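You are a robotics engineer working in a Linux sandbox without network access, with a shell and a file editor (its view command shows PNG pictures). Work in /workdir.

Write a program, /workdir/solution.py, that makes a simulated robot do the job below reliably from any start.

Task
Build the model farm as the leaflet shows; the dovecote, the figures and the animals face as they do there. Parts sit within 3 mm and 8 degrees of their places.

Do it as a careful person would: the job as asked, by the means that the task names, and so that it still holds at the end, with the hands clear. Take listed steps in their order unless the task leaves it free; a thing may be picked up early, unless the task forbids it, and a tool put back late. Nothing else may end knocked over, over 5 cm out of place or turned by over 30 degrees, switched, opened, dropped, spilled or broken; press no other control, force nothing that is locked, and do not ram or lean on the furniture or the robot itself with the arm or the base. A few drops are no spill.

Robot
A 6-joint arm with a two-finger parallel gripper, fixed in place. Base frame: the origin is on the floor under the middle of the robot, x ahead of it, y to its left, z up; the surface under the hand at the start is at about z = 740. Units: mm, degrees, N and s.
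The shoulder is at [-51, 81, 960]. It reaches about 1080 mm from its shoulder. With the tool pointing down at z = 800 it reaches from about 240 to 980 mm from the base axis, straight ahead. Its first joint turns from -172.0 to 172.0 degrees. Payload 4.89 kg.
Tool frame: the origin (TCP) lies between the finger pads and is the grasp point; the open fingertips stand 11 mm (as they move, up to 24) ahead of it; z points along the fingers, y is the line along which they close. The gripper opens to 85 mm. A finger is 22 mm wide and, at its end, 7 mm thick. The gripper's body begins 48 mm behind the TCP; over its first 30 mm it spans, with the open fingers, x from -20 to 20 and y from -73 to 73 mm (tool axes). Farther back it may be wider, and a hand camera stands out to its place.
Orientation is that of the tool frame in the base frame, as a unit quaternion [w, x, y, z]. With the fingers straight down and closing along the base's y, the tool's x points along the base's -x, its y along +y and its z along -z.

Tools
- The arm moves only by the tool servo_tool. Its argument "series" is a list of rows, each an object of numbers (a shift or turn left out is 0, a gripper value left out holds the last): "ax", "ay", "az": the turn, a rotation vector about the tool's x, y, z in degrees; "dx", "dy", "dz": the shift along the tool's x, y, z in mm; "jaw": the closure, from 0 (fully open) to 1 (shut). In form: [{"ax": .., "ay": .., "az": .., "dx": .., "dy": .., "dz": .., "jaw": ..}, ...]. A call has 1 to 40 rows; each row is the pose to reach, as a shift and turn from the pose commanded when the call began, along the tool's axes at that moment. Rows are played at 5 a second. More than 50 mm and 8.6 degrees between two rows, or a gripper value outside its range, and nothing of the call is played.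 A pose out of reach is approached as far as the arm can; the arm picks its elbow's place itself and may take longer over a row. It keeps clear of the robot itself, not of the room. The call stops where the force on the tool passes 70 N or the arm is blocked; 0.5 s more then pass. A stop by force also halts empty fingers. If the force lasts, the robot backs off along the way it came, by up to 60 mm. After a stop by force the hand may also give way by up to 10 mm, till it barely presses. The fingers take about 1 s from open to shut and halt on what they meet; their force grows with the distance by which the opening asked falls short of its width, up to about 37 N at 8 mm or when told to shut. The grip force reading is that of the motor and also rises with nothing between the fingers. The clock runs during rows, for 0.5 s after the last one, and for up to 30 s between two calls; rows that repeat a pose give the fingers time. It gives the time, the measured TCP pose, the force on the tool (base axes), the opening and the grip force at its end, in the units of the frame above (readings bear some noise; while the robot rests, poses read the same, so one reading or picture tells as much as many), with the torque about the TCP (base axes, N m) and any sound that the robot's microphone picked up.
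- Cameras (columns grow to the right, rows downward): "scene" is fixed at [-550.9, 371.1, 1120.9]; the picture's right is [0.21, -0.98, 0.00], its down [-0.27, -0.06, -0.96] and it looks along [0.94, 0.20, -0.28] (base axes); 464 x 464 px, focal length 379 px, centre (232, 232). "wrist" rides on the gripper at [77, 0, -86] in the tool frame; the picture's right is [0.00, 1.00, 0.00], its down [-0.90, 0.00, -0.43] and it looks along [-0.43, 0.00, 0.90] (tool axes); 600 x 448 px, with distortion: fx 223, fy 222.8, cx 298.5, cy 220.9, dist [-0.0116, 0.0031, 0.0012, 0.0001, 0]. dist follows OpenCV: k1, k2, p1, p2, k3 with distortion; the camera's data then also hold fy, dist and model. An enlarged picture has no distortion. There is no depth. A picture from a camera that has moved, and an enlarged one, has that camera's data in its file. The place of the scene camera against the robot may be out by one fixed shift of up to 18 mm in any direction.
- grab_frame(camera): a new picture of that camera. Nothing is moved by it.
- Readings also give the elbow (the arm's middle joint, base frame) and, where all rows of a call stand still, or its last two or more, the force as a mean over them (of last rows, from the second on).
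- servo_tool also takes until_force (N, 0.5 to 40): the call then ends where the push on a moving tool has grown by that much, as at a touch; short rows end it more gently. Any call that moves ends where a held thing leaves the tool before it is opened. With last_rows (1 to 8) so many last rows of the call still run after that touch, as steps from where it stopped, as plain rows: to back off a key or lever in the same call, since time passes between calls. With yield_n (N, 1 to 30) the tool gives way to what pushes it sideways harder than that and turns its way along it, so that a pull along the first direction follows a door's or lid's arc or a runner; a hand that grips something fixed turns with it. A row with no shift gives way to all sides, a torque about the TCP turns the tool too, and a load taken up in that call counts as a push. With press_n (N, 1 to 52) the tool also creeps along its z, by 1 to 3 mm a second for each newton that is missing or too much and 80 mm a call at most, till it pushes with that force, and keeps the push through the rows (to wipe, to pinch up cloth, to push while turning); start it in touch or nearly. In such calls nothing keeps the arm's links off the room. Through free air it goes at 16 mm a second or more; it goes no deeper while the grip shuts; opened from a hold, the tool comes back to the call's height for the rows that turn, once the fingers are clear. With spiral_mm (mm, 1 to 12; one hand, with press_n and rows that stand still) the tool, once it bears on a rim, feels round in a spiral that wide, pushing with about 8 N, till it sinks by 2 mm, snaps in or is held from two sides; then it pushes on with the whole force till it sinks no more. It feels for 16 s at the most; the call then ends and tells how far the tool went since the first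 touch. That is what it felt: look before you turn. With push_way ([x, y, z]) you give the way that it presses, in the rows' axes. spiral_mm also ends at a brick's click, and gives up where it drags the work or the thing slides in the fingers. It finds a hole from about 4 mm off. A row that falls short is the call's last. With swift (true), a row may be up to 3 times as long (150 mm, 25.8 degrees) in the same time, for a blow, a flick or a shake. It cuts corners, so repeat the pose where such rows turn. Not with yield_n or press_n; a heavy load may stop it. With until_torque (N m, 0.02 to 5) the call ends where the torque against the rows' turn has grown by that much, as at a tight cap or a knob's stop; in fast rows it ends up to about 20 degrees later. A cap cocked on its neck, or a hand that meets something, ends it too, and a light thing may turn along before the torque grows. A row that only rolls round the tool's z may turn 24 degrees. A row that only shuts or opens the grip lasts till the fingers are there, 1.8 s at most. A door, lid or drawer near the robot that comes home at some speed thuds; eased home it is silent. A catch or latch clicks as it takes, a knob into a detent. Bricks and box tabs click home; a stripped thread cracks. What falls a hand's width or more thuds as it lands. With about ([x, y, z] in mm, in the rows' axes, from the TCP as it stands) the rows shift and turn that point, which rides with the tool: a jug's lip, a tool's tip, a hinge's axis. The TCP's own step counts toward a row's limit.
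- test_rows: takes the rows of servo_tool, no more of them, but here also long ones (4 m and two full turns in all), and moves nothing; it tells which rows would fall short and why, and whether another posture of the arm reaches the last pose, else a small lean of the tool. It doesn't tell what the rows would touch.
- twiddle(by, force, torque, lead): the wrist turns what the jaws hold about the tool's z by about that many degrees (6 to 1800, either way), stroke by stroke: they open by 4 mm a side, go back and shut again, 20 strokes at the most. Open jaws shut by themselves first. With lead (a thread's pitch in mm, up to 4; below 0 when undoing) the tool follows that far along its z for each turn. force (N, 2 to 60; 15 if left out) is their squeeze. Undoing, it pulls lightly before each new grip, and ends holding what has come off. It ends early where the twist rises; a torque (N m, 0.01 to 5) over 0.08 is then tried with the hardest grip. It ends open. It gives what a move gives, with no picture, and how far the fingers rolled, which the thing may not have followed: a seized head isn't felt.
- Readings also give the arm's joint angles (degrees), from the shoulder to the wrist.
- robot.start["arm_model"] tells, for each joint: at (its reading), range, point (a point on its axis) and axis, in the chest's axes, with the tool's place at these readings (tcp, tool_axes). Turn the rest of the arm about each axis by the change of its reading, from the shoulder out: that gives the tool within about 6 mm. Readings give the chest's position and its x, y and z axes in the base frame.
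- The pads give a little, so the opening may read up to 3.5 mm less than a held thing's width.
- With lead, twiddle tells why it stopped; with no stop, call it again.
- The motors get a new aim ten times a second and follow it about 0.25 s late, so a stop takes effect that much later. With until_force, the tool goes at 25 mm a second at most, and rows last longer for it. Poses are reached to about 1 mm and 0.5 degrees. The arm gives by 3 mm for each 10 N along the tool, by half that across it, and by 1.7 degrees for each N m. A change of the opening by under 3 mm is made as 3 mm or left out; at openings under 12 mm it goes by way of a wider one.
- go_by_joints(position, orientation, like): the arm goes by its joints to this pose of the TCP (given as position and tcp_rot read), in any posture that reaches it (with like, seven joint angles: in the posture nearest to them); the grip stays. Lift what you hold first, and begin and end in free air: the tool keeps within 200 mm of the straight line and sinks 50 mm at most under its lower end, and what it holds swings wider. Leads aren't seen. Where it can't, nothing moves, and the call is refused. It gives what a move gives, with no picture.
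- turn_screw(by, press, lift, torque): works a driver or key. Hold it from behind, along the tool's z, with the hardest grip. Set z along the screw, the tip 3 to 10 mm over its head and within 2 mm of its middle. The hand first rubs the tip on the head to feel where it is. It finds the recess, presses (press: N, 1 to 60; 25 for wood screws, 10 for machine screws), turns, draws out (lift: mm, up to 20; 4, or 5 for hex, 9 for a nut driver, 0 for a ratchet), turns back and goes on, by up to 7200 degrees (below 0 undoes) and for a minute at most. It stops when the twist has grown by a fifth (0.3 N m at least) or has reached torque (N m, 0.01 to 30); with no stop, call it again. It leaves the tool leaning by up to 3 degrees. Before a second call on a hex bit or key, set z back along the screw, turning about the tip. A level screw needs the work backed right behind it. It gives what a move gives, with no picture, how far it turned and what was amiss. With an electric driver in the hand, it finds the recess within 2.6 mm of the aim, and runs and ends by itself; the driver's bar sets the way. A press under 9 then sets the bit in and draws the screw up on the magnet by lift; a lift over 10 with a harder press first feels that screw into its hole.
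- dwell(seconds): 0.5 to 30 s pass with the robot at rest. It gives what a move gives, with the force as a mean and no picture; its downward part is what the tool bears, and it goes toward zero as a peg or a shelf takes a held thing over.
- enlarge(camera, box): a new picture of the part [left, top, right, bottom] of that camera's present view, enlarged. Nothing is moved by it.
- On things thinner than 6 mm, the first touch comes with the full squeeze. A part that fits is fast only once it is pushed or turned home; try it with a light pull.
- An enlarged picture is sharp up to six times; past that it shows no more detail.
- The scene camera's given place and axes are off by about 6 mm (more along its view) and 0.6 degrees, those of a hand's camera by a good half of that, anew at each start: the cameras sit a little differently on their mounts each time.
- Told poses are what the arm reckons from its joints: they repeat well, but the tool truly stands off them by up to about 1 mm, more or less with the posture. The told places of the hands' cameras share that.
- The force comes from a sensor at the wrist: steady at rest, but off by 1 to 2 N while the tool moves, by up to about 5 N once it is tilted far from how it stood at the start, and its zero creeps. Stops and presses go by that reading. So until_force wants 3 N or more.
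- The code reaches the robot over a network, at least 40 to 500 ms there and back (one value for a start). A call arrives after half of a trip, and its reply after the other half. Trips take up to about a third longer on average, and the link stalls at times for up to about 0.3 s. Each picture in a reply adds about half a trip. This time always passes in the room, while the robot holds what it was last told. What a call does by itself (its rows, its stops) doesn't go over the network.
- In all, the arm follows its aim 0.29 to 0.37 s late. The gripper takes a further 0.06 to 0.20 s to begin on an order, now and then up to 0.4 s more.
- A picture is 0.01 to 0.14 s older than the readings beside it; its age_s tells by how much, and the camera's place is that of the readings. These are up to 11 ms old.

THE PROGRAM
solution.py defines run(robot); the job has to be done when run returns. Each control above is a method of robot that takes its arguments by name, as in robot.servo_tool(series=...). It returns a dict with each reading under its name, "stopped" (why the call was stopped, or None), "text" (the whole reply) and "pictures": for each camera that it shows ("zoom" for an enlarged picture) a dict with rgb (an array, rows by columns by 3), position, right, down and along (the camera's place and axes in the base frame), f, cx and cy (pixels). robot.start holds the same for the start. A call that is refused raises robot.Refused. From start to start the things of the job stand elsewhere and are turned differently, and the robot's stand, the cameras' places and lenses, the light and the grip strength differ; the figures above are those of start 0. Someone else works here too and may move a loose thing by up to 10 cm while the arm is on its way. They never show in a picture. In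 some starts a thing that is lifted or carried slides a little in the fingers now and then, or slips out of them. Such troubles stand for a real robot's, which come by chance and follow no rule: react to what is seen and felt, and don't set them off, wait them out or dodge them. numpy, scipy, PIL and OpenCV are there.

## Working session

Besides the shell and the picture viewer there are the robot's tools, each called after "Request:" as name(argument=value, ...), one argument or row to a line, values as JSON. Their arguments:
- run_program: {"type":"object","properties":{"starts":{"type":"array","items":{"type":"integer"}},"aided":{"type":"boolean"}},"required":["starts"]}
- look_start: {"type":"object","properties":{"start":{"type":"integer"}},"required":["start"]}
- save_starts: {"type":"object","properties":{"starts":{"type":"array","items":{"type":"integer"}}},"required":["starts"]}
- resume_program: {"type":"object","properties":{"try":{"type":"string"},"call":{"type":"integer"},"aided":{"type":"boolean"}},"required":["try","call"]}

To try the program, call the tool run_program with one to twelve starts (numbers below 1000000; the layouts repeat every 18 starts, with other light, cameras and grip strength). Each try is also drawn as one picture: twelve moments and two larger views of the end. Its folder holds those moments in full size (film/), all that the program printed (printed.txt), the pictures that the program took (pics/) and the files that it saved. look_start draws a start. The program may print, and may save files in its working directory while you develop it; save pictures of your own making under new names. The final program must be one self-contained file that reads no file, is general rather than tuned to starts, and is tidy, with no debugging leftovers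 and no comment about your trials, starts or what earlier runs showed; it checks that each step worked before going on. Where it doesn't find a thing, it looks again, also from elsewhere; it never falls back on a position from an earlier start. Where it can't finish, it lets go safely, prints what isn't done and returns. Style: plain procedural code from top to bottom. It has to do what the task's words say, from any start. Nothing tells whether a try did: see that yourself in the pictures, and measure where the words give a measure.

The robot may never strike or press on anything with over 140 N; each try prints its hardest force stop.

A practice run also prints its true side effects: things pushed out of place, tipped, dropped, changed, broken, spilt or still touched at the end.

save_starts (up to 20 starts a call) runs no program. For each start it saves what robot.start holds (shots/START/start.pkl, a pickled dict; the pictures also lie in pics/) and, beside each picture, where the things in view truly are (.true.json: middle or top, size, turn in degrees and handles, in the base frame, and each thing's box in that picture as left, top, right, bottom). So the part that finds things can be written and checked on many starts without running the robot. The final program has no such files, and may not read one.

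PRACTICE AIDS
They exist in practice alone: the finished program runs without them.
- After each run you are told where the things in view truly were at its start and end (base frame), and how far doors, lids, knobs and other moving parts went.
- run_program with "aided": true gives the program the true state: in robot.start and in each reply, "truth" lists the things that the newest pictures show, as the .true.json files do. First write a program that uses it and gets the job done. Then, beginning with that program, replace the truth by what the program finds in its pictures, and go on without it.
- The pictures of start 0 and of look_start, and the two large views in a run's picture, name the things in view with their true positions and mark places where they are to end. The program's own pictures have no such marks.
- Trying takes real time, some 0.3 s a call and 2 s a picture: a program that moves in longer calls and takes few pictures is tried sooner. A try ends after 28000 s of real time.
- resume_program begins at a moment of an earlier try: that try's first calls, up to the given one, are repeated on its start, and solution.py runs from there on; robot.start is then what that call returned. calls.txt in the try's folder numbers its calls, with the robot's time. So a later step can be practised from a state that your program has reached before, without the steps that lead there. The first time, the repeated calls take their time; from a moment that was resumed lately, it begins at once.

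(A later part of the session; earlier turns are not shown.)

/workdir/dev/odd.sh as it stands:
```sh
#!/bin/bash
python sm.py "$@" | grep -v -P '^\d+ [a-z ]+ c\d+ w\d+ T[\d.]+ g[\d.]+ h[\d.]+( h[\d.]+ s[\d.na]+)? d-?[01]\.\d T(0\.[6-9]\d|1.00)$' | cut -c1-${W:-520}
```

```bash
cd /workdir/dev; W=260 ./odd.sh 029_start4506 029_start4507 029_start4508 029_start4509 029_start4510 029_start4511 2>&1 | cut -c1-260 | grep -v "HOP c[0-9]* w[0-9]* T[0-9.]* g[0-9.]* h[0-9.]*$" | head -60; python fin.py ../runs/029_* | cut -c1-200
```

```text
== 029_start4506
205 short wall c1 w12 T1.00 g12.1 h0.94 h0.94 s1.00 d5.0 PR0.1 T1.00
241 long wall c1 w12 T0.99 g12.1 H#125:0.57>0.96[0,-0,0d] h0.96 s0.96 d-0.1 T0.99
281 post c2 w14 T1.00 g13.9 h0.88 h0.88 s1.00 d5.6 PR-0.4 T0.96
318 post c2 w14 T1.00 g13.9 h0.90 h0.88 s1.00 d2.9 PR0.2 T0.98
354 donkey c8 w17 T0.96 g17.1 h0.92 h0.82 s0.96 d7.6 d9.7 GA-0.3 h0.92 h0.86 s0.97 d8.6 d9.8 GA-0.2 h0.91 h0.88 s0.94 d-0.1 T0.89
490 well c2 w38 T1.00 g38.1 h0.96 h0.94 s1.00 d7.5 PR-0.7 T1.00
524 dovecote foot c1 w48 T0.98 g48.0 h0.90 h0.91 s1.00 d8.4 PR0.4 T0.98
757 cypress c4 w24 T0.91 g24.5 H#344:0.50>0.74[-0,-0,-0d] h0.73 s0.85 d10.2 PR10.1 d10.1 GA0.1 h0.78 h0.76 s0.83 d8.9 SP0.1 T0.89
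834 sheep c2 w34 T0.98 g33.2 h0.77 h0.71 s0.98 d7.9 PR1.6 T0.82
== 029_start4507
167 short wall c19 w38 T0.85 g38.1 h0.93 h0.92 s1.00 d8.9 d10.9 GA0.9 h0.93 h0.91 s1.00 d0.4 T0.91
297 post c2 w14 T0.99 g14.1 H#147:0.72>0.88[-1,3,-1d] h0.85 s1.00 d9.7 PR9.6 d12.7 GA2.7 h0.89 h0.87 s1.00 d2.5 PR0.2 T0.96
453 well c2 w38 T1.00 g38.1 h0.91 h0.90 s1.00 d7.1 PR-0.5 T1.00
564 dovecote loft c1 w48 T1.00 g48.0 H#267:0.49>0.96[-0,6,1d] h0.97 s0.81 d-0.3 d13.5 GA5.5 H#276:0.46>0.75[2,1,1d] h0.60 s0.79 d6.0 SP5.8 d14.8 GA6.8 h0.95 h0.97 s0.86 d0.1 T1.00
721 cypress c12 w21 T0.85 g21.6 H#332:0.63>0.83[0,3,-1d] h0.76 s1.00 d5.3 PR-3.0 T0.88
776 cypress c4 w24 T0.89 g24.0 h0.73 h0.72 s1.00 d2.7 PR2.6 T0.85
891 flower seller c4 w14 T0.88 g13.1 h0.73 h0.73 s0.80 d10.6 PR9.3 d12.0 GA2.0 h0.75 h0.78 s0.86 d7.5 SP-0.9 T0.78
== 029_start4508
526 canopy c16 w40 T0.94 g38.7 h0.95 h0.95 s1.00 d13.6 d13.9 GA-0.1 h0.96 h0.96 s0.99 d14.1 d14.0 GA-0.0 h0.96 h0.96 s0.99 d13.2 d12.7 d12.8 d14.3 d14.1 d14.0 d14.1 d14.1 d14.0 d14.4 d14.0 d14.2 d14.3 d13.5 GA-0.5 h0.96 h0.96 s1.00 d13.9 d12.2 d0.0 T0.85
792 cypress c10 w21 T0.90 g21.2 H#381:0.57>0.78[3,0,-1d] h0.78 snan d1.3 T0.95
923 shepherd c4 w19 T0.88 g19.2 h0.84 h0.85 s0.94 d1.5 PR1.3 T0.87
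== 029_start4509
135 short wall c10 w12 T0.99 g12.0 h0.89 h0.88 s0.99 d8.5 PR-0.1 T1.00
329 donkey c6 w17 T0.98 g16.8 h0.88 h0.90 s1.00 d0.3 T0.92 <no plan beam> <slide [ -0. -10. 0.]> <beam 0.09 [-74. -3. 73.] t0 y0> <beam 1.13 [ -46. -241. -12.] t1 y178>
437 barn roof c3 w18 T0.74 g18.0 h0.71 h0.66 s1.00 d1.9 PR1.1 T0.85
777 cypress c4 w24 T0.91 g24.0 h0.63 h0.78 s0.96 d9.9 PR9.8 d10.0 GA0.0 h0.78 h0.79 s0.98 d0.1 T0.86
854 sheep c2 w34 T0.98 g33.2 h0.74 h0.77 s0.95 d5.5 PR0.7 T0.83
926 flower seller c4 w14 T0.89 g13.2 h0.83 h0.85 s1.00 d9.2 PR1.8 T0.78
== 029_start4510
414 well c2 w38 T1.00 g38.0 H#191:0.70>0.94[-1,3,1d] h0.91 s1.00 d7.1 PR0.7 T0.99
628 cypress c10 w24 T0.88 g24.0 H#283:0.62>0.78[-0,3,-1d] d10.8 PR2.8 d15.7 GA5.7 H#292:0.71>0.84[-0,-0,-1d] d0.2 T0.97
847 hen keeper c1 w19 T0.85 g19.2 h0.79 h0.79 s1.00 d1.6 PR1.5 T0.78
== 029_start4511
174 short wall c14 w38 T0.81 g38.0 h0.94 h0.92 s0.99 d9.8 d11.6 GA1.6 H#110:0.81>0.89[0,-0,-4d] h0.92 s0.99 d10.8 d10.0 GA-0.0 h0.90 h0.84 s1.00 d6.2 d1.8 PR1.7 T0.85
290 post c2 w14 T0.97 g14.0 h0.89 h0.85 s0.99 d8.4 PR0.3 T0.96
356 donkey c7 w17 T0.94 g17.3 h0.85 h0.85 s1.00 d1.7 PR1.5 T0.90
485 dovecote foot c1 w48 T0.91 g48.1 h0.89 h0.89 s0.97 d7.5 PR0.5 T0.97
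548 canopy c9 w40 T0.94 g40.0 h0.95 h0.92 s1.00 d0.3 T0.93 <note straighten 3.51 1.56> s0.80 T0.90
629 dovecote roof c3 w56 T0.04 <note plate 0.94 [-0.06 -0.14 0.01] 0.05> <dovecote roof -1.00 [ 80. 45. 104.] t0 y0> <dovecote roof 1.19 [ 187. -145. 1.] t0 y86>
852 shepherd c3 w19 T0.90 g19.3 H#409:0.55>0.83[1,8,5d] h0.84 s0.96 d2.9 PR2.7 d21.5 GA11.5 H#419:0.70>0.83[-9,0,11d] h0.74 s0.93 d8.7 SP0.9 T0.78
909 flower seller c4 w14 T0.87 g13.1 h0.70 h0.82 s1.00 d10.6 PR10.4 d12.1 GA2.1 h0.71 h0.72 s1.00 d9.0 SP0.0 T0.76
029_start4506 16 [('y donkey', 2.3, 0, -45.0)]
029_start4507 16 [('y donkey', 2.6, 0, -45.0), ('l canopy', 1.9, 0, 135.0)]
029_start4508 16 [('y donkey', 2.6, 0, -45.0)]
029_start4509 16 [('y donkey', 1.6, 0, -45.0)]
029_start4510 16 [('y donkey', 2.8, 0, -45.0)]
029_start4511 16 [('y donkey', 2.2, 0, -45.0)]
```

Request:
run_program(
  starts=[4512,4513,4514,4515,4516,4517],
  aided=true,
)

```text
start 4512: the program ran to its end; ended at 989 s after 448 calls; force stops 0; side effects: none; picture: runs/030_start4512/film.png
truly, at the start (base frame, mm): long barn wall middle [354.0, 757.0, 789.0], turned -45.0 degrees; short barn wall middle [272.0, 838.0, 789.0], turned -45.0 degrees; short barn wall middle [132.0, 733.0, 789.0], turned 174.0 degrees; barn post middle [269.0, 742.0, 788.0], turned -45.0 degrees; barn post middle [304.0, 707.0, 788.0], turned -45.0 degrees; clay donkey middle [289.0, 532.0, 780.0], turned 125.0 degrees; barn beam middle [315.0, 401.0, 758.0], turned -72.0 degrees; barn roof middle [163.0, 604.0, 779.0], turned 141.0 degrees; dovecote foot middle [693.0, 396.0, 782.0], turned -45.0 degrees; dovecote loft middle [527.0, 258.0, 777.0], turned -45.0 degrees; dovecote roof middle [583.0, 194.0, 775.0],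 turned -45.0 degrees; brass finial middle [474.0, 295.0, 773.0], turned 3.0 degrees; model cypress middle [813.0, 297.0, 807.0], turned -45.0 degrees; model cypress middle [764.0, 247.0, 807.0], turned -45.0 degrees; model well middle [750.0, 339.0, 768.0], turned -45.0 degrees; well canopy middle [655.0, 76.0, 763.0], turned 43.0 degrees
truly, at the end (base frame, mm): long barn wall middle [488.0, 608.0, 799.0], turned -45.0 degrees; short barn wall middle [508.0, 544.0, 799.0], turned 135.0 degrees; short barn wall middle [424.0, 628.0, 799.0], turned 135.0 degrees; barn post middle [478.0, 514.0, 798.0], turned -45.0 degrees; barn post middle [394.0, 598.0, 798.0], turned -135.0 degrees; clay donkey middle [458.0, 575.0, 790.0], turned -45.0 degrees; barn beam middle [437.0, 556.0, 831.0], turned 135.0 degrees; barn roof middle [463.0, 582.0, 857.0], turned -45.0 degrees; dovecote foot middle [580.0, 480.0, 792.0], turned -45.0 degrees; dovecote loft middle [580.0, 480.0, 839.0], turned -45.0 degrees; dovecote roof middle [581.0, 480.0, 879.0], turned -45.0 degrees; brass finial middle [581.0, 480.0, 912.0], turned 103.0 degrees; model cypress middle [624.0, 451.0, 817.0], turned 45.0 degrees; model cypress middle [555.0, 531.0, 817.0], turned -135.0 degrees; model well middle [493.0, 436.0, 778.0], turned -45.0 degrees; well canopy middle [493.0, 436.0, 808.0], turned 135.0 degrees
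The farm is built.

start 4513: the program ran to its end; ended at 1063 s after 451 calls; force stops 0; side effects: none; picture: runs/030_start4513/film.png
truly, at the start (base frame, mm): long barn wall middle [389.0, 721.0, 789.0], turned -45.0 degrees; short barn wall middle [252.0, 656.0, 789.0], turned -45.0 degrees; short barn wall middle [173.0, 711.0, 789.0], turned -96.0 degrees; barn post middle [304.0, 707.0, 788.0], turned -45.0 degrees; barn post middle [339.0, 672.0, 788.0], turned -45.0 degrees; clay donkey middle [318.0, 520.0, 780.0], turned 43.0 degrees; barn beam middle [416.0, 320.0, 758.0], turned 128.0 degrees; barn roof middle [187.0, 564.0, 779.0], turned -50.0 degrees; dovecote foot middle [728.0, 361.0, 782.0], turned -45.0 degrees; dovecote loft middle [562.0, 223.0, 777.0], turned -45.0 degrees; dovecote roof middle [619.0, 159.0, 775.0], turned -45.0 degrees; brass finial middle [279.0, 438.0, 773.0], turned -121.0 degrees; model cypress middle [848.0, 262.0, 807.0], turned -45.0 degrees; model cypress middle [799.0, 212.0, 807.0], turned -45.0 degrees; model well middle [785.0, 304.0, 768.0], turned -45.0 degrees; well canopy middle [676.0, 45.0, 758.0], turned -101.0 degrees
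truly, at the end (base frame, mm): long barn wall middle [523.0, 573.0, 799.0], turned -45.0 degrees; short barn wall middle [542.0, 509.0, 799.0], turned -45.0 degrees; short barn wall middle [459.0, 592.0, 799.0], turned -45.0 degrees; barn post middle [513.0, 479.0, 798.0], turned -45.0 degrees; barn post middle [429.0, 563.0, 798.0], turned -135.0 degrees; clay donkey middle [493.0, 540.0, 790.0], turned -45.0 degrees; barn beam middle [472.0, 521.0, 831.0], turned 135.0 degrees; barn roof middle [497.0, 547.0, 857.0], turned -45.0 degrees; dovecote foot middle [614.0, 445.0, 792.0], turned -45.0 degrees; dovecote loft middle [614.0, 445.0, 839.0], turned -45.0 degrees; dovecote roof middle [614.0, 445.0, 879.0], turned -45.0 degrees; brass finial middle [614.0, 446.0, 912.0], turned 173.0 degrees; model cypress middle [659.0, 415.0, 817.0], turned 45.0 degrees; model cypress middle [590.0, 495.0, 817.0], turned -136.0 degrees; model well middle [528.0, 401.0, 778.0], turned -45.0 degrees; well canopy middle [528.0, 402.0, 808.0], turned 134.0 degrees
The farm is built.

start 4514: the program ran to its end; ended at 1091 s after 478 calls; force stops 0; side effects: none; picture: runs/030_start4514/film.png
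truly, at the start (base frame, mm): long barn wall middle [424.0, 686.0, 789.0], turned -45.0 degrees; short barn wall middle [193.0, 663.0, 789.0], turned 162.0 degrees; short barn wall middle [290.0, 714.0, 789.0], turned -45.0 degrees; barn post middle [339.0, 672.0, 788.0], turned -45.0 degrees; barn post middle [375.0, 636.0, 788.0], turned -45.0 degrees; clay donkey middle [152.0, 507.0, 749.0], turned 134.0 degrees; barn beam middle [425.0, 342.0, 758.0], turned -29.0 degrees; barn roof middle [262.0, 566.0, 779.0], turned -45.0 degrees; dovecote foot middle [764.0, 325.0, 782.0], turned -45.0 degrees; dovecote loft middle [597.0, 187.0, 777.0], turned -45.0 degrees; dovecote roof middle [654.0, 124.0, 775.0], turned -45.0 degrees; brass finial middle [522.0, 289.0, 773.0], turned 170.0 degrees; model cypress middle [884.0, 226.0, 807.0], turned -45.0 degrees; model cypress middle [834.0, 177.0, 807.0], turned -45.0 degrees; model well middle [820.0, 269.0, 768.0], turned -45.0 degrees; well canopy middle [720.0, -44.0, 763.0], turned 68.0 degrees
truly, at the end (base frame, mm): long barn wall middle [558.0, 537.0, 799.0], turned -45.0 degrees; short barn wall middle [578.0, 474.0, 799.0], turned 135.0 degrees; short barn wall middle [495.0, 557.0, 799.0], turned -45.0 degrees; barn post middle [465.0, 527.0, 798.0], turned 45.0 degrees; barn post middle [549.0, 444.0, 798.0], turned -45.0 degrees; clay donkey middle [528.0, 504.0, 790.0], turned -45.0 degrees; barn beam middle [506.0, 486.0, 831.0], turned -45.0 degrees; barn roof middle [533.0, 512.0, 857.0], turned 135.0 degrees; dovecote foot middle [650.0, 410.0, 792.0], turned -45.0 degrees; dovecote loft middle [650.0, 410.0, 839.0], turned -45.0 degrees; dovecote roof middle [649.0, 410.0, 879.0], turned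 -45.0 degrees; brass finial middle [649.0, 410.0, 912.0], turned -23.0 degrees; model cypress middle [625.0, 459.0, 817.0], turned -133.0 degrees; model cypress middle [694.0, 380.0, 817.0], turned -135.0 degrees; model well middle [563.0, 366.0, 778.0], turned -45.0 degrees; well canopy middle [563.0, 366.0, 808.0], turned 135.0 degrees
The farm is built.

start 4515: the program ran to its end; ended at 932 s after 413 calls; force stops 0; side effects: none; picture: runs/030_start4515/film.png
truly, at the start (base frame, mm): long barn wall middle [353.0, 686.0, 789.0], turned -45.0 degrees; short barn wall middle [272.0, 767.0, 789.0], turned -45.0 degrees; short barn wall middle [209.0, 652.0, 789.0], turned 32.0 degrees; barn post middle [269.0, 672.0, 788.0], turned -45.0 degrees; barn post middle [304.0, 636.0, 788.0], turned -45.0 degrees; clay donkey middle [345.0, 596.0, 780.0], turned -45.0 degrees; barn beam middle [253.0, 494.0, 758.0], turned 44.0 degrees; barn roof middle [140.0, 569.0, 779.0], turned 57.0 degrees; dovecote foot middle [693.0, 325.0, 782.0], turned -45.0 degrees; dovecote loft middle [527.0, 187.0, 777.0], turned -45.0 degrees; dovecote roof middle [583.0, 124.0, 775.0], turned -45.0 degrees; brass finial middle [411.0, 211.0, 761.0], turned -139.0 degrees; model cypress middle [813.0, 226.0, 807.0], turned -45.0 degrees; model cypress middle [764.0, 177.0, 807.0], turned -45.0 degrees; model well middle [749.0, 269.0, 768.0], turned -45.0 degrees; well canopy middle [762.0, 111.0, 768.0], turned 34.0 degrees
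truly, at the end (base frame, mm): short barn wall middle [424.0, 558.0, 799.0], turned 135.0 degrees; short barn wall middle [507.0, 474.0, 799.0], turned -45.0 degrees; barn post middle [478.0, 443.0, 798.0], turned 45.0 degrees; barn post middle [394.0, 527.0, 798.0], turned -135.0 degrees; clay donkey middle [458.0, 504.0, 790.0], turned -45.0 degrees; barn beam middle [435.0, 486.0, 831.0], turned -45.0 degrees; barn roof middle [463.0, 512.0, 857.0], turned -45.0 degrees; dovecote foot middle [580.0, 410.0, 792.0], turned -45.0 degrees; dovecote loft middle [580.0, 409.0, 839.0], turned -45.0 degrees; dovecote roof middle [581.0, 409.0, 879.0], turned 45.0 degrees; brass finial middle [581.0, 409.0, 912.0], turned 108.0 degrees; model cypress middle [624.0, 381.0, 817.0], turned 135.0 degrees; model cypress middle [554.0, 459.0, 817.0], turned -134.0 degrees; model well middle [493.0, 365.0, 778.0], turned 135.0 degrees; well canopy middle [493.0, 365.0, 808.0], turned -45.0 degrees; clay shepherd middle [360.0, 484.0, 796.0], turned -45.0 degrees
The farm is built.

start 4516: the program ran to its end; ended at 937 s after 427 calls; force stops 0; side effects: none; picture: runs/030_start4516/film.png
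truly, at the start (base frame, mm): long barn wall middle [283.0, 615.0, 789.0], turned -45.0 degrees; short barn wall middle [201.0, 697.0, 789.0], turned -45.0 degrees; short barn wall middle [78.0, 613.0, 789.0], turned -125.0 degrees; barn post middle [198.0, 601.0, 788.0], turned -45.0 degrees; barn post middle [233.0, 566.0, 788.0], turned -45.0 degrees; clay donkey middle [274.0, 525.0, 780.0], turned -45.0 degrees; barn beam middle [166.0, 281.0, 746.0], turned 137.0 degrees; barn roof middle [179.0, 468.0, 779.0], turned -148.0 degrees; dovecote foot middle [622.0, 255.0, 782.0], turned -45.0 degrees; dovecote loft middle [456.0, 117.0, 777.0], turned -45.0 degrees; dovecote roof middle [513.0, 53.0, 775.0], turned -45.0 degrees; brass finial middle [361.0, 232.0, 773.0], turned 150.0 degrees; model cypress middle [742.0, 156.0, 807.0], turned -45.0 degrees; model cypress middle [693.0, 106.0, 807.0], turned -45.0 degrees; model well middle [679.0, 198.0, 768.0], turned -45.0 degrees; well canopy middle [562.0, -77.0, 763.0], turned -19.0 degrees
truly, at the end (base frame, mm): short barn wall middle [437.0, 403.0, 799.0], turned 135.0 degrees; barn post middle [323.0, 457.0, 798.0], turned 45.0 degrees; barn post middle [407.0, 373.0, 798.0], turned 45.0 degrees; clay donkey middle [388.0, 433.0, 790.0], turned -45.0 degrees; barn beam middle [365.0, 415.0, 831.0], turned -45.0 degrees; barn roof middle [392.0, 442.0, 857.0], turned -45.0 degrees; dovecote foot middle [509.0, 339.0, 792.0], turned -45.0 degrees; dovecote loft middle [509.0, 339.0, 839.0], turned -45.0 degrees; dovecote roof middle [509.0, 339.0, 879.0], turned -45.0 degrees; brass finial middle [509.0, 340.0, 912.0], turned 65.0 degrees; model cypress middle [483.0, 389.0, 817.0], turned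 135.0 degrees; model cypress middle [553.0, 309.0, 817.0], turned -134.0 degrees; model well middle [422.0, 295.0, 778.0], turned -45.0 degrees; well canopy middle [423.0, 295.0, 808.0], turned 135.0 degrees; clay shepherd middle [289.0, 413.0, 796.0], turned -45.0 degrees; clay lavender seller middle [369.0, 333.0, 796.0], turned -45.0 degrees
The farm is built.

start 4517: the program ran to its end; ended at 973 s after 444 calls; force stops 0; side effects: none; picture: runs/030_start4517/film.png
truly, at the start (base frame, mm): long barn wall middle [318.0, 721.0, 789.0], turned -45.0 degrees; short barn wall middle [237.0, 803.0, 789.0], turned -45.0 degrees; short barn wall middle [184.0, 750.0, 789.0], turned -45.0 degrees; barn post middle [233.0, 707.0, 788.0], turned -45.0 degrees; barn post middle [269.0, 672.0, 788.0], turned -45.0 degrees; clay donkey middle [362.0, 328.0, 780.0], turned 89.0 degrees; barn beam middle [233.0, 440.0, 758.0], turned 48.0 degrees; barn roof middle [70.0, 623.0, 779.0], turned 68.0 degrees; dovecote foot middle [658.0, 361.0, 782.0], turned -45.0 degrees; dovecote loft middle [491.0, 223.0, 777.0], turned -45.0 degrees; dovecote roof middle [548.0, 159.0, 775.0], turned -45.0 degrees; brass finial middle [266.0, 352.0, 761.0], turned -5.0 degrees; model cypress middle [778.0, 262.0, 807.0], turned -45.0 degrees; model cypress middle [728.0, 212.0, 807.0], turned -45.0 degrees; model well middle [714.0, 304.0, 768.0], turned -45.0 degrees; well canopy middle [380.0, 199.0, 747.0], turned 97.0 degrees
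truly, at the end (base frame, mm): long barn wall middle [453.0, 573.0, 799.0], turned -45.0 degrees; short barn wall middle [472.0, 509.0, 799.0], turned 135.0 degrees; short barn wall middle [388.0, 592.0, 799.0], turned -45.0 degrees; barn post middle [358.0, 563.0, 798.0], turned 45.0 degrees; barn post middle [442.0, 479.0, 798.0], turned -45.0 degrees; clay donkey middle [422.0, 540.0, 790.0], turned -45.0 degrees; barn beam middle [400.0, 521.0, 831.0], turned 135.0 degrees; barn roof middle [428.0, 548.0, 857.0], turned -45.0 degrees; dovecote foot middle [544.0, 445.0, 792.0], turned -45.0 degrees; dovecote loft middle [544.0, 446.0, 839.0], turned -45.0 degrees; dovecote roof middle [544.0, 446.0, 879.0], turned 45.0 degrees; brass finial middle [544.0, 447.0, 912.0], turned 110.0 degrees; model cypress middle [589.0, 416.0, 817.0], turned 45.0 degrees; model cypress middle [519.0, 494.0, 817.0], turned -135.0 degrees; model well middle [457.0, 401.0, 778.0], turned -45.0 degrees; well canopy middle [457.0, 401.0, 808.0], turned 135.0 degrees
The farm is built.
```

```bash
cd /workdir/dev; ls; ls ../runs | tail -20; cat odd.sh; cat fin.py
```

```text
__pycache__
base.py
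build.py
cal3.npy
chk.py
col.out
col.pkl
col.py
colfit.py
dtrace.py
e1.py
e2.py
e3.py
e4.py
ed.py
facing.pkl
facing2.pkl
fin.py
geo.py
hc.py
lib.py
lint.py
m1.png
m2.png
m3.png
m4.png
meas.py
mkref.py
mont.py
odd.sh
p_a.out
p_b.out
pl.py
plate.py
pt.sh
recal.pkl
recal.py
ref
ref_bak
show.py
sm.py
src
src_023
src_025
src_028
st.py
t1.py
t10.py
t11.py
t11b.py
t12.py
t13.py
t14.py
t15.py
t16.py
t17.py
t18.py
t19.py
t2.py
t20.py
t21.py
t22.py
t23.py
t24.py
t25.py
t26.py
t27.py
t28.py
t29.py
t3.py
t30.py
t31.py
t32.py
t33.py
t34.py
t35.py
t36.py
t37.py
t38.py
t4.py
t5.py
t6.py
t7.py
t8.py
t9.py
tr.py
tune.out
tune.py
x_cal.py
x_cyp.py
x_fine.py
x_probe.py
x_survey.py
027_start3619
027_start3621
028_start4500
028_start4501
028_start4502
028_start4503
028_start4504
028_start4505
029_start4506
029_start4507
029_start4508
029_start4509
029_start4510
029_start4511
030_start4512
030_start4513
030_start4514
030_start4515
030_start4516
030_start4517
#!/bin/bash
python sm.py "$@" | grep -v -P '^\d+ [a-z ]+ c\d+ w\d+ T[\d.]+ g[\d.]+ h[\d.]+( h[\d.]+ s[\d.na]+)? d-?[01]\.\d T(0\.[6-9]\d|1.00)$' | cut -c1-${W:-520}
# final true state of aided runs against the places (frame fitted to the parts that sit tight)
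import pickle,glob,sys,numpy as np
P={'long barn wall':[(-75,70,799)],'short barn wall':[(-134,39,799),(-16,39,799)],'barn post':[(-134,-3,798),(-16,-3,798)],'clay donkey':[(-75,25,790)],'barn beam':[(-75,-3,831)],'barn roof':[(-75,35,857)],'dovecote foot':[(80,45,792)],'dovecote loft':[(80,45,839)],'dovecote roof':[(80,45,879)],'brass finial':[(80,45,912)],'model cypress':[(27,62,817),(132,55,817)],'model well':[(50,-48,778)],'well canopy':[(50,-48,808)],'clay shepherd':[(-127,-58,796)]}
c=np.cos(np.pi/4); R=np.array([[c,-c],[c,c]])
for d in sys.argv[1:]:
    fs=sorted(glob.glob(d+'/v/*.pkl')); last={}
    for f in fs[-4:]:
        tr=pickle.load(open(f,'rb'))['truth'] or []
        for n in {t['name'] for t in tr}:
            ts=[t for t in tr if t['name']==n]
            if len(ts)>=len(last.get(n,[])): last[n]=ts
    if 'dovecote foot' not in last: continue
    o=R@last['dovecote foot'][0]['centre'][:2]-(80,45); rows=[]
    for n,ts in last.items():
        for t in ts:
            if n in P: p=np.r_[R@t['centre'][:2]-o,t['centre'][2]]; rows.append((n,min([p-q for q in P[n]],key=np.linalg.norm),t['tilt'],t['yaw']))
            else: rows.append((n,None,t['tilt'],t['yaw']))
    m=np.median([r[1] for r in rows if r[1] is not None],0)*(1,1,0)
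    print(d.split('/')[-1],len(rows),[(n[-8:],None if e is None else round(float(np.linalg.norm(e-m)),1),t,y) for n,e,t,y in rows if e is None or np.linalg.norm(e-m)>1.6 or t>1 or (n[:4]=='clay' or n[-4:] in('foot','loft')) and abs(y+45)>3])
```

```bash
cd /workdir/dev; python fin.py ../runs/030_*; W=220 ./odd.sh 030_start4512 030_start4513 030_start4514 030_start4515 030_start4516 030_start4517 | head -80
```

```text
030_start4512 16 [('y donkey', 1.8, 0, -45.0)]
030_start4513 16 [('y donkey', 2.3, 0, -45.0)]
030_start4514 16 [('y donkey', 2.2, 0, -45.0)]
030_start4515 16 [('y donkey', 2.2, 0, -45.0)]
030_start4516 16 [('arn beam', 0.4, 180, -45.0), ('y donkey', 3.3, 0, -45.0)]
030_start4517 16 [('y donkey', 1.8, 0, -45.0)]
== 030_start4512
489 dovecote foot c1 w48 T0.96 g48.0 h0.90 h0.91 s1.00 d10.1 PR6.2 d10.2 GA0.2 h0.90 h0.91 s1.00 d1.1 T0.98
541 canopy HOP c28 w40 T0.92 g40.0 h0.95
577 canopy c10 w40 T0.96 g40.0 h0.94 h0.94 s1.00 d0.4 T0.89 <note straighten 3.56 1.56> s0.77 T0.89
728 cypress c10 w21 T0.85 g21.6 h0.62 h0.65 snan d9.6 d9.7 GA-0.3 H#355:0.61>0.71[3,1,-1d] h0.75 snan d-0.2 T0.86
801 cypress c4 w24 T0.90 g24.0 h0.72 h0.67 s0.92 d9.1 PR0.9 T0.79
879 shepherd c4 w19 T0.89 g19.2 h0.82 h0.84 s0.95 d6.9 PR0.5 T0.78
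== 030_start4513
 <note plate 0.96 [ 0.05 -0.08 0.01] -0.03> <barn roof> <barn roof 1.10 [-306. -174. -0.] t0 y-5>
294 post c2 w14 T0.99 g14.0 h0.90 h0.87 s1.00 d10.3 PR7.1 d10.6 GA0.6 h0.90 h0.87 s1.00 d0.8 T1.00
358 post c2 w14 T1.00 g14.0 h0.90 h0.88 s0.95 d2.4 PR0.8 T0.98
501 well c2 w38 T1.00 g37.9 h0.95 h0.96 s0.96 d7.1 PR-0.9 T1.00
536 dovecote foot c1 w48 T0.94 g48.0 h0.91 h0.87 s1.00 d6.8 PR-0.5 T0.97
573 canopy c13 w40 T0.92 g40.0 h0.80 h0.86 s0.74 d1.2 <note plate 0.91 [ 0.06 -0.09 0.02] 0.01> T0.95
739 cypress c12 w21 T0.88 g21.1 h0.61 h0.61 snan d10.0 d10.6 GA0.6 h0.59 h0.61 snan d10.0 d10.4 GA0.4 h0.61 h0.63 snan d8.5 d10.4 d10.4 d0.5 T0.82
== 030_start4514
390 donkey HOP c28 w48 T0.99 g50.4 h0.93
458 beam c3 w18 T0.29 <beam 0.24 [-75. -2. 73.] t0 y-1> <beam 1.00 [ -11. -140. 1.] t0 y16>
616 canopy HOP c27 w40 T0.96 g40.0 h0.93
649 canopy c10 w40 T0.96 g40.0 h0.94 h0.94 s1.00 d0.1 T0.86 <note straighten 3.6 1.56> s0.88 T0.94
856 cypress c4 w24 T0.93 g24.0 h0.71 h0.72 s0.91 d10.6 PR10.5 d10.5 GA0.5 h0.76 h0.77 s0.90 d0.6 T0.86
976 shepherd c3 w19 T0.90 g19.2 h0.83 h0.82 s0.85 d6.4 PR0.9 T0.73
== 030_start4515
 <note plate 0.98 [-0.19 0.03 -0.02] 0.01> <finial> <finial 0.91 [ 102. -215. -12.] t1 y112>
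289 post c2 w14 T0.98 g13.9 h0.88 h0.84 s1.00 d7.9 PR-0.1 T0.97
362 donkey c6 w17 T0.99 g17.2 h0.89 h0.81 s0.97 d8.2 PR-0.1 T0.88
466 well c2 w38 T1.00 g37.9 h0.91 h0.91 s1.00 d7.4 PR-0.4 T1.00
677 cypress c10 w21 T0.87 g21.1 H#318:0.59>0.76[-3,9,-0d] h0.62 s1.00 d-9.1 T0.90
728 cypress c5 w24 T0.93 g24.0 h0.72 h0.73 s0.99 d8.5 PR2.3 T0.86
880 hen keeper c1 w19 T0.88 g19.6 h0.80 h0.82 s0.99 d8.2 PR0.1 T0.68
== 030_start4516
419 barn roof c3 w18 T0.73 g18.1 h0.73 h0.68 s1.00 d1.5 PR1.2 T0.82
488 dovecote foot c1 w48 T0.93 g48.1 h0.91 h0.91 s1.00 d4.3 PR0.2 T0.98
522 canopy HOP c30 w40 T0.97 g39.9 h0.95
554 canopy c13 w40 T0.95 g39.9 h0.94 h0.94 s1.00 d-0.6 T0.92 <note straighten 3.61 1.56> s0.78 T0.91
== 030_start4517
 <155 lost canopy 0.79 3.39> <canopy> <finial> <canopy 1.02 [ 121. -268. -12.] t78 y142> <finial 1.06 [ -51. -218. -12.] t0 y65>
273 post c2 w14 T1.00 g13.9 h0.90 h0.88 s1.00 d9.8 PR9.8 d9.8 GA-0.2 h0.90 h0.78 s1.00 d-0.1 T1.00
361 donkey c6 w17 T0.98 g17.2 h0.87 h0.77 s0.99 d8.9 PR0.0 T0.91
429 barn roof c3 w18 T0.77 g18.0 H#211:0.57>0.76[1,0,0d] h0.73 s1.00 d-0.2 T0.87
528 canopy HOP c25 w32 T0.99 g32.5 !stopped in row 4: the held thing left the tool; the commande <canopy 0.31 [ 53. -49. 33.] t13 y-0> <canopy 1.10 [ 120. -268. -11.] t78 y142>
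558 canopy c17 w40 T0.98 g40.0 h0.96 h0.96 s0.99 d-0.1 T0.93 <note straighten 3.51 1.56> s0.88 T0.91
875 flower seller c4 w14 T0.90 g13.3 h0.87 h0.88 s0.82 d0.6 <note plate 0.93 [-0.1 -0.37 -0. ] 0.05> T0.79
```

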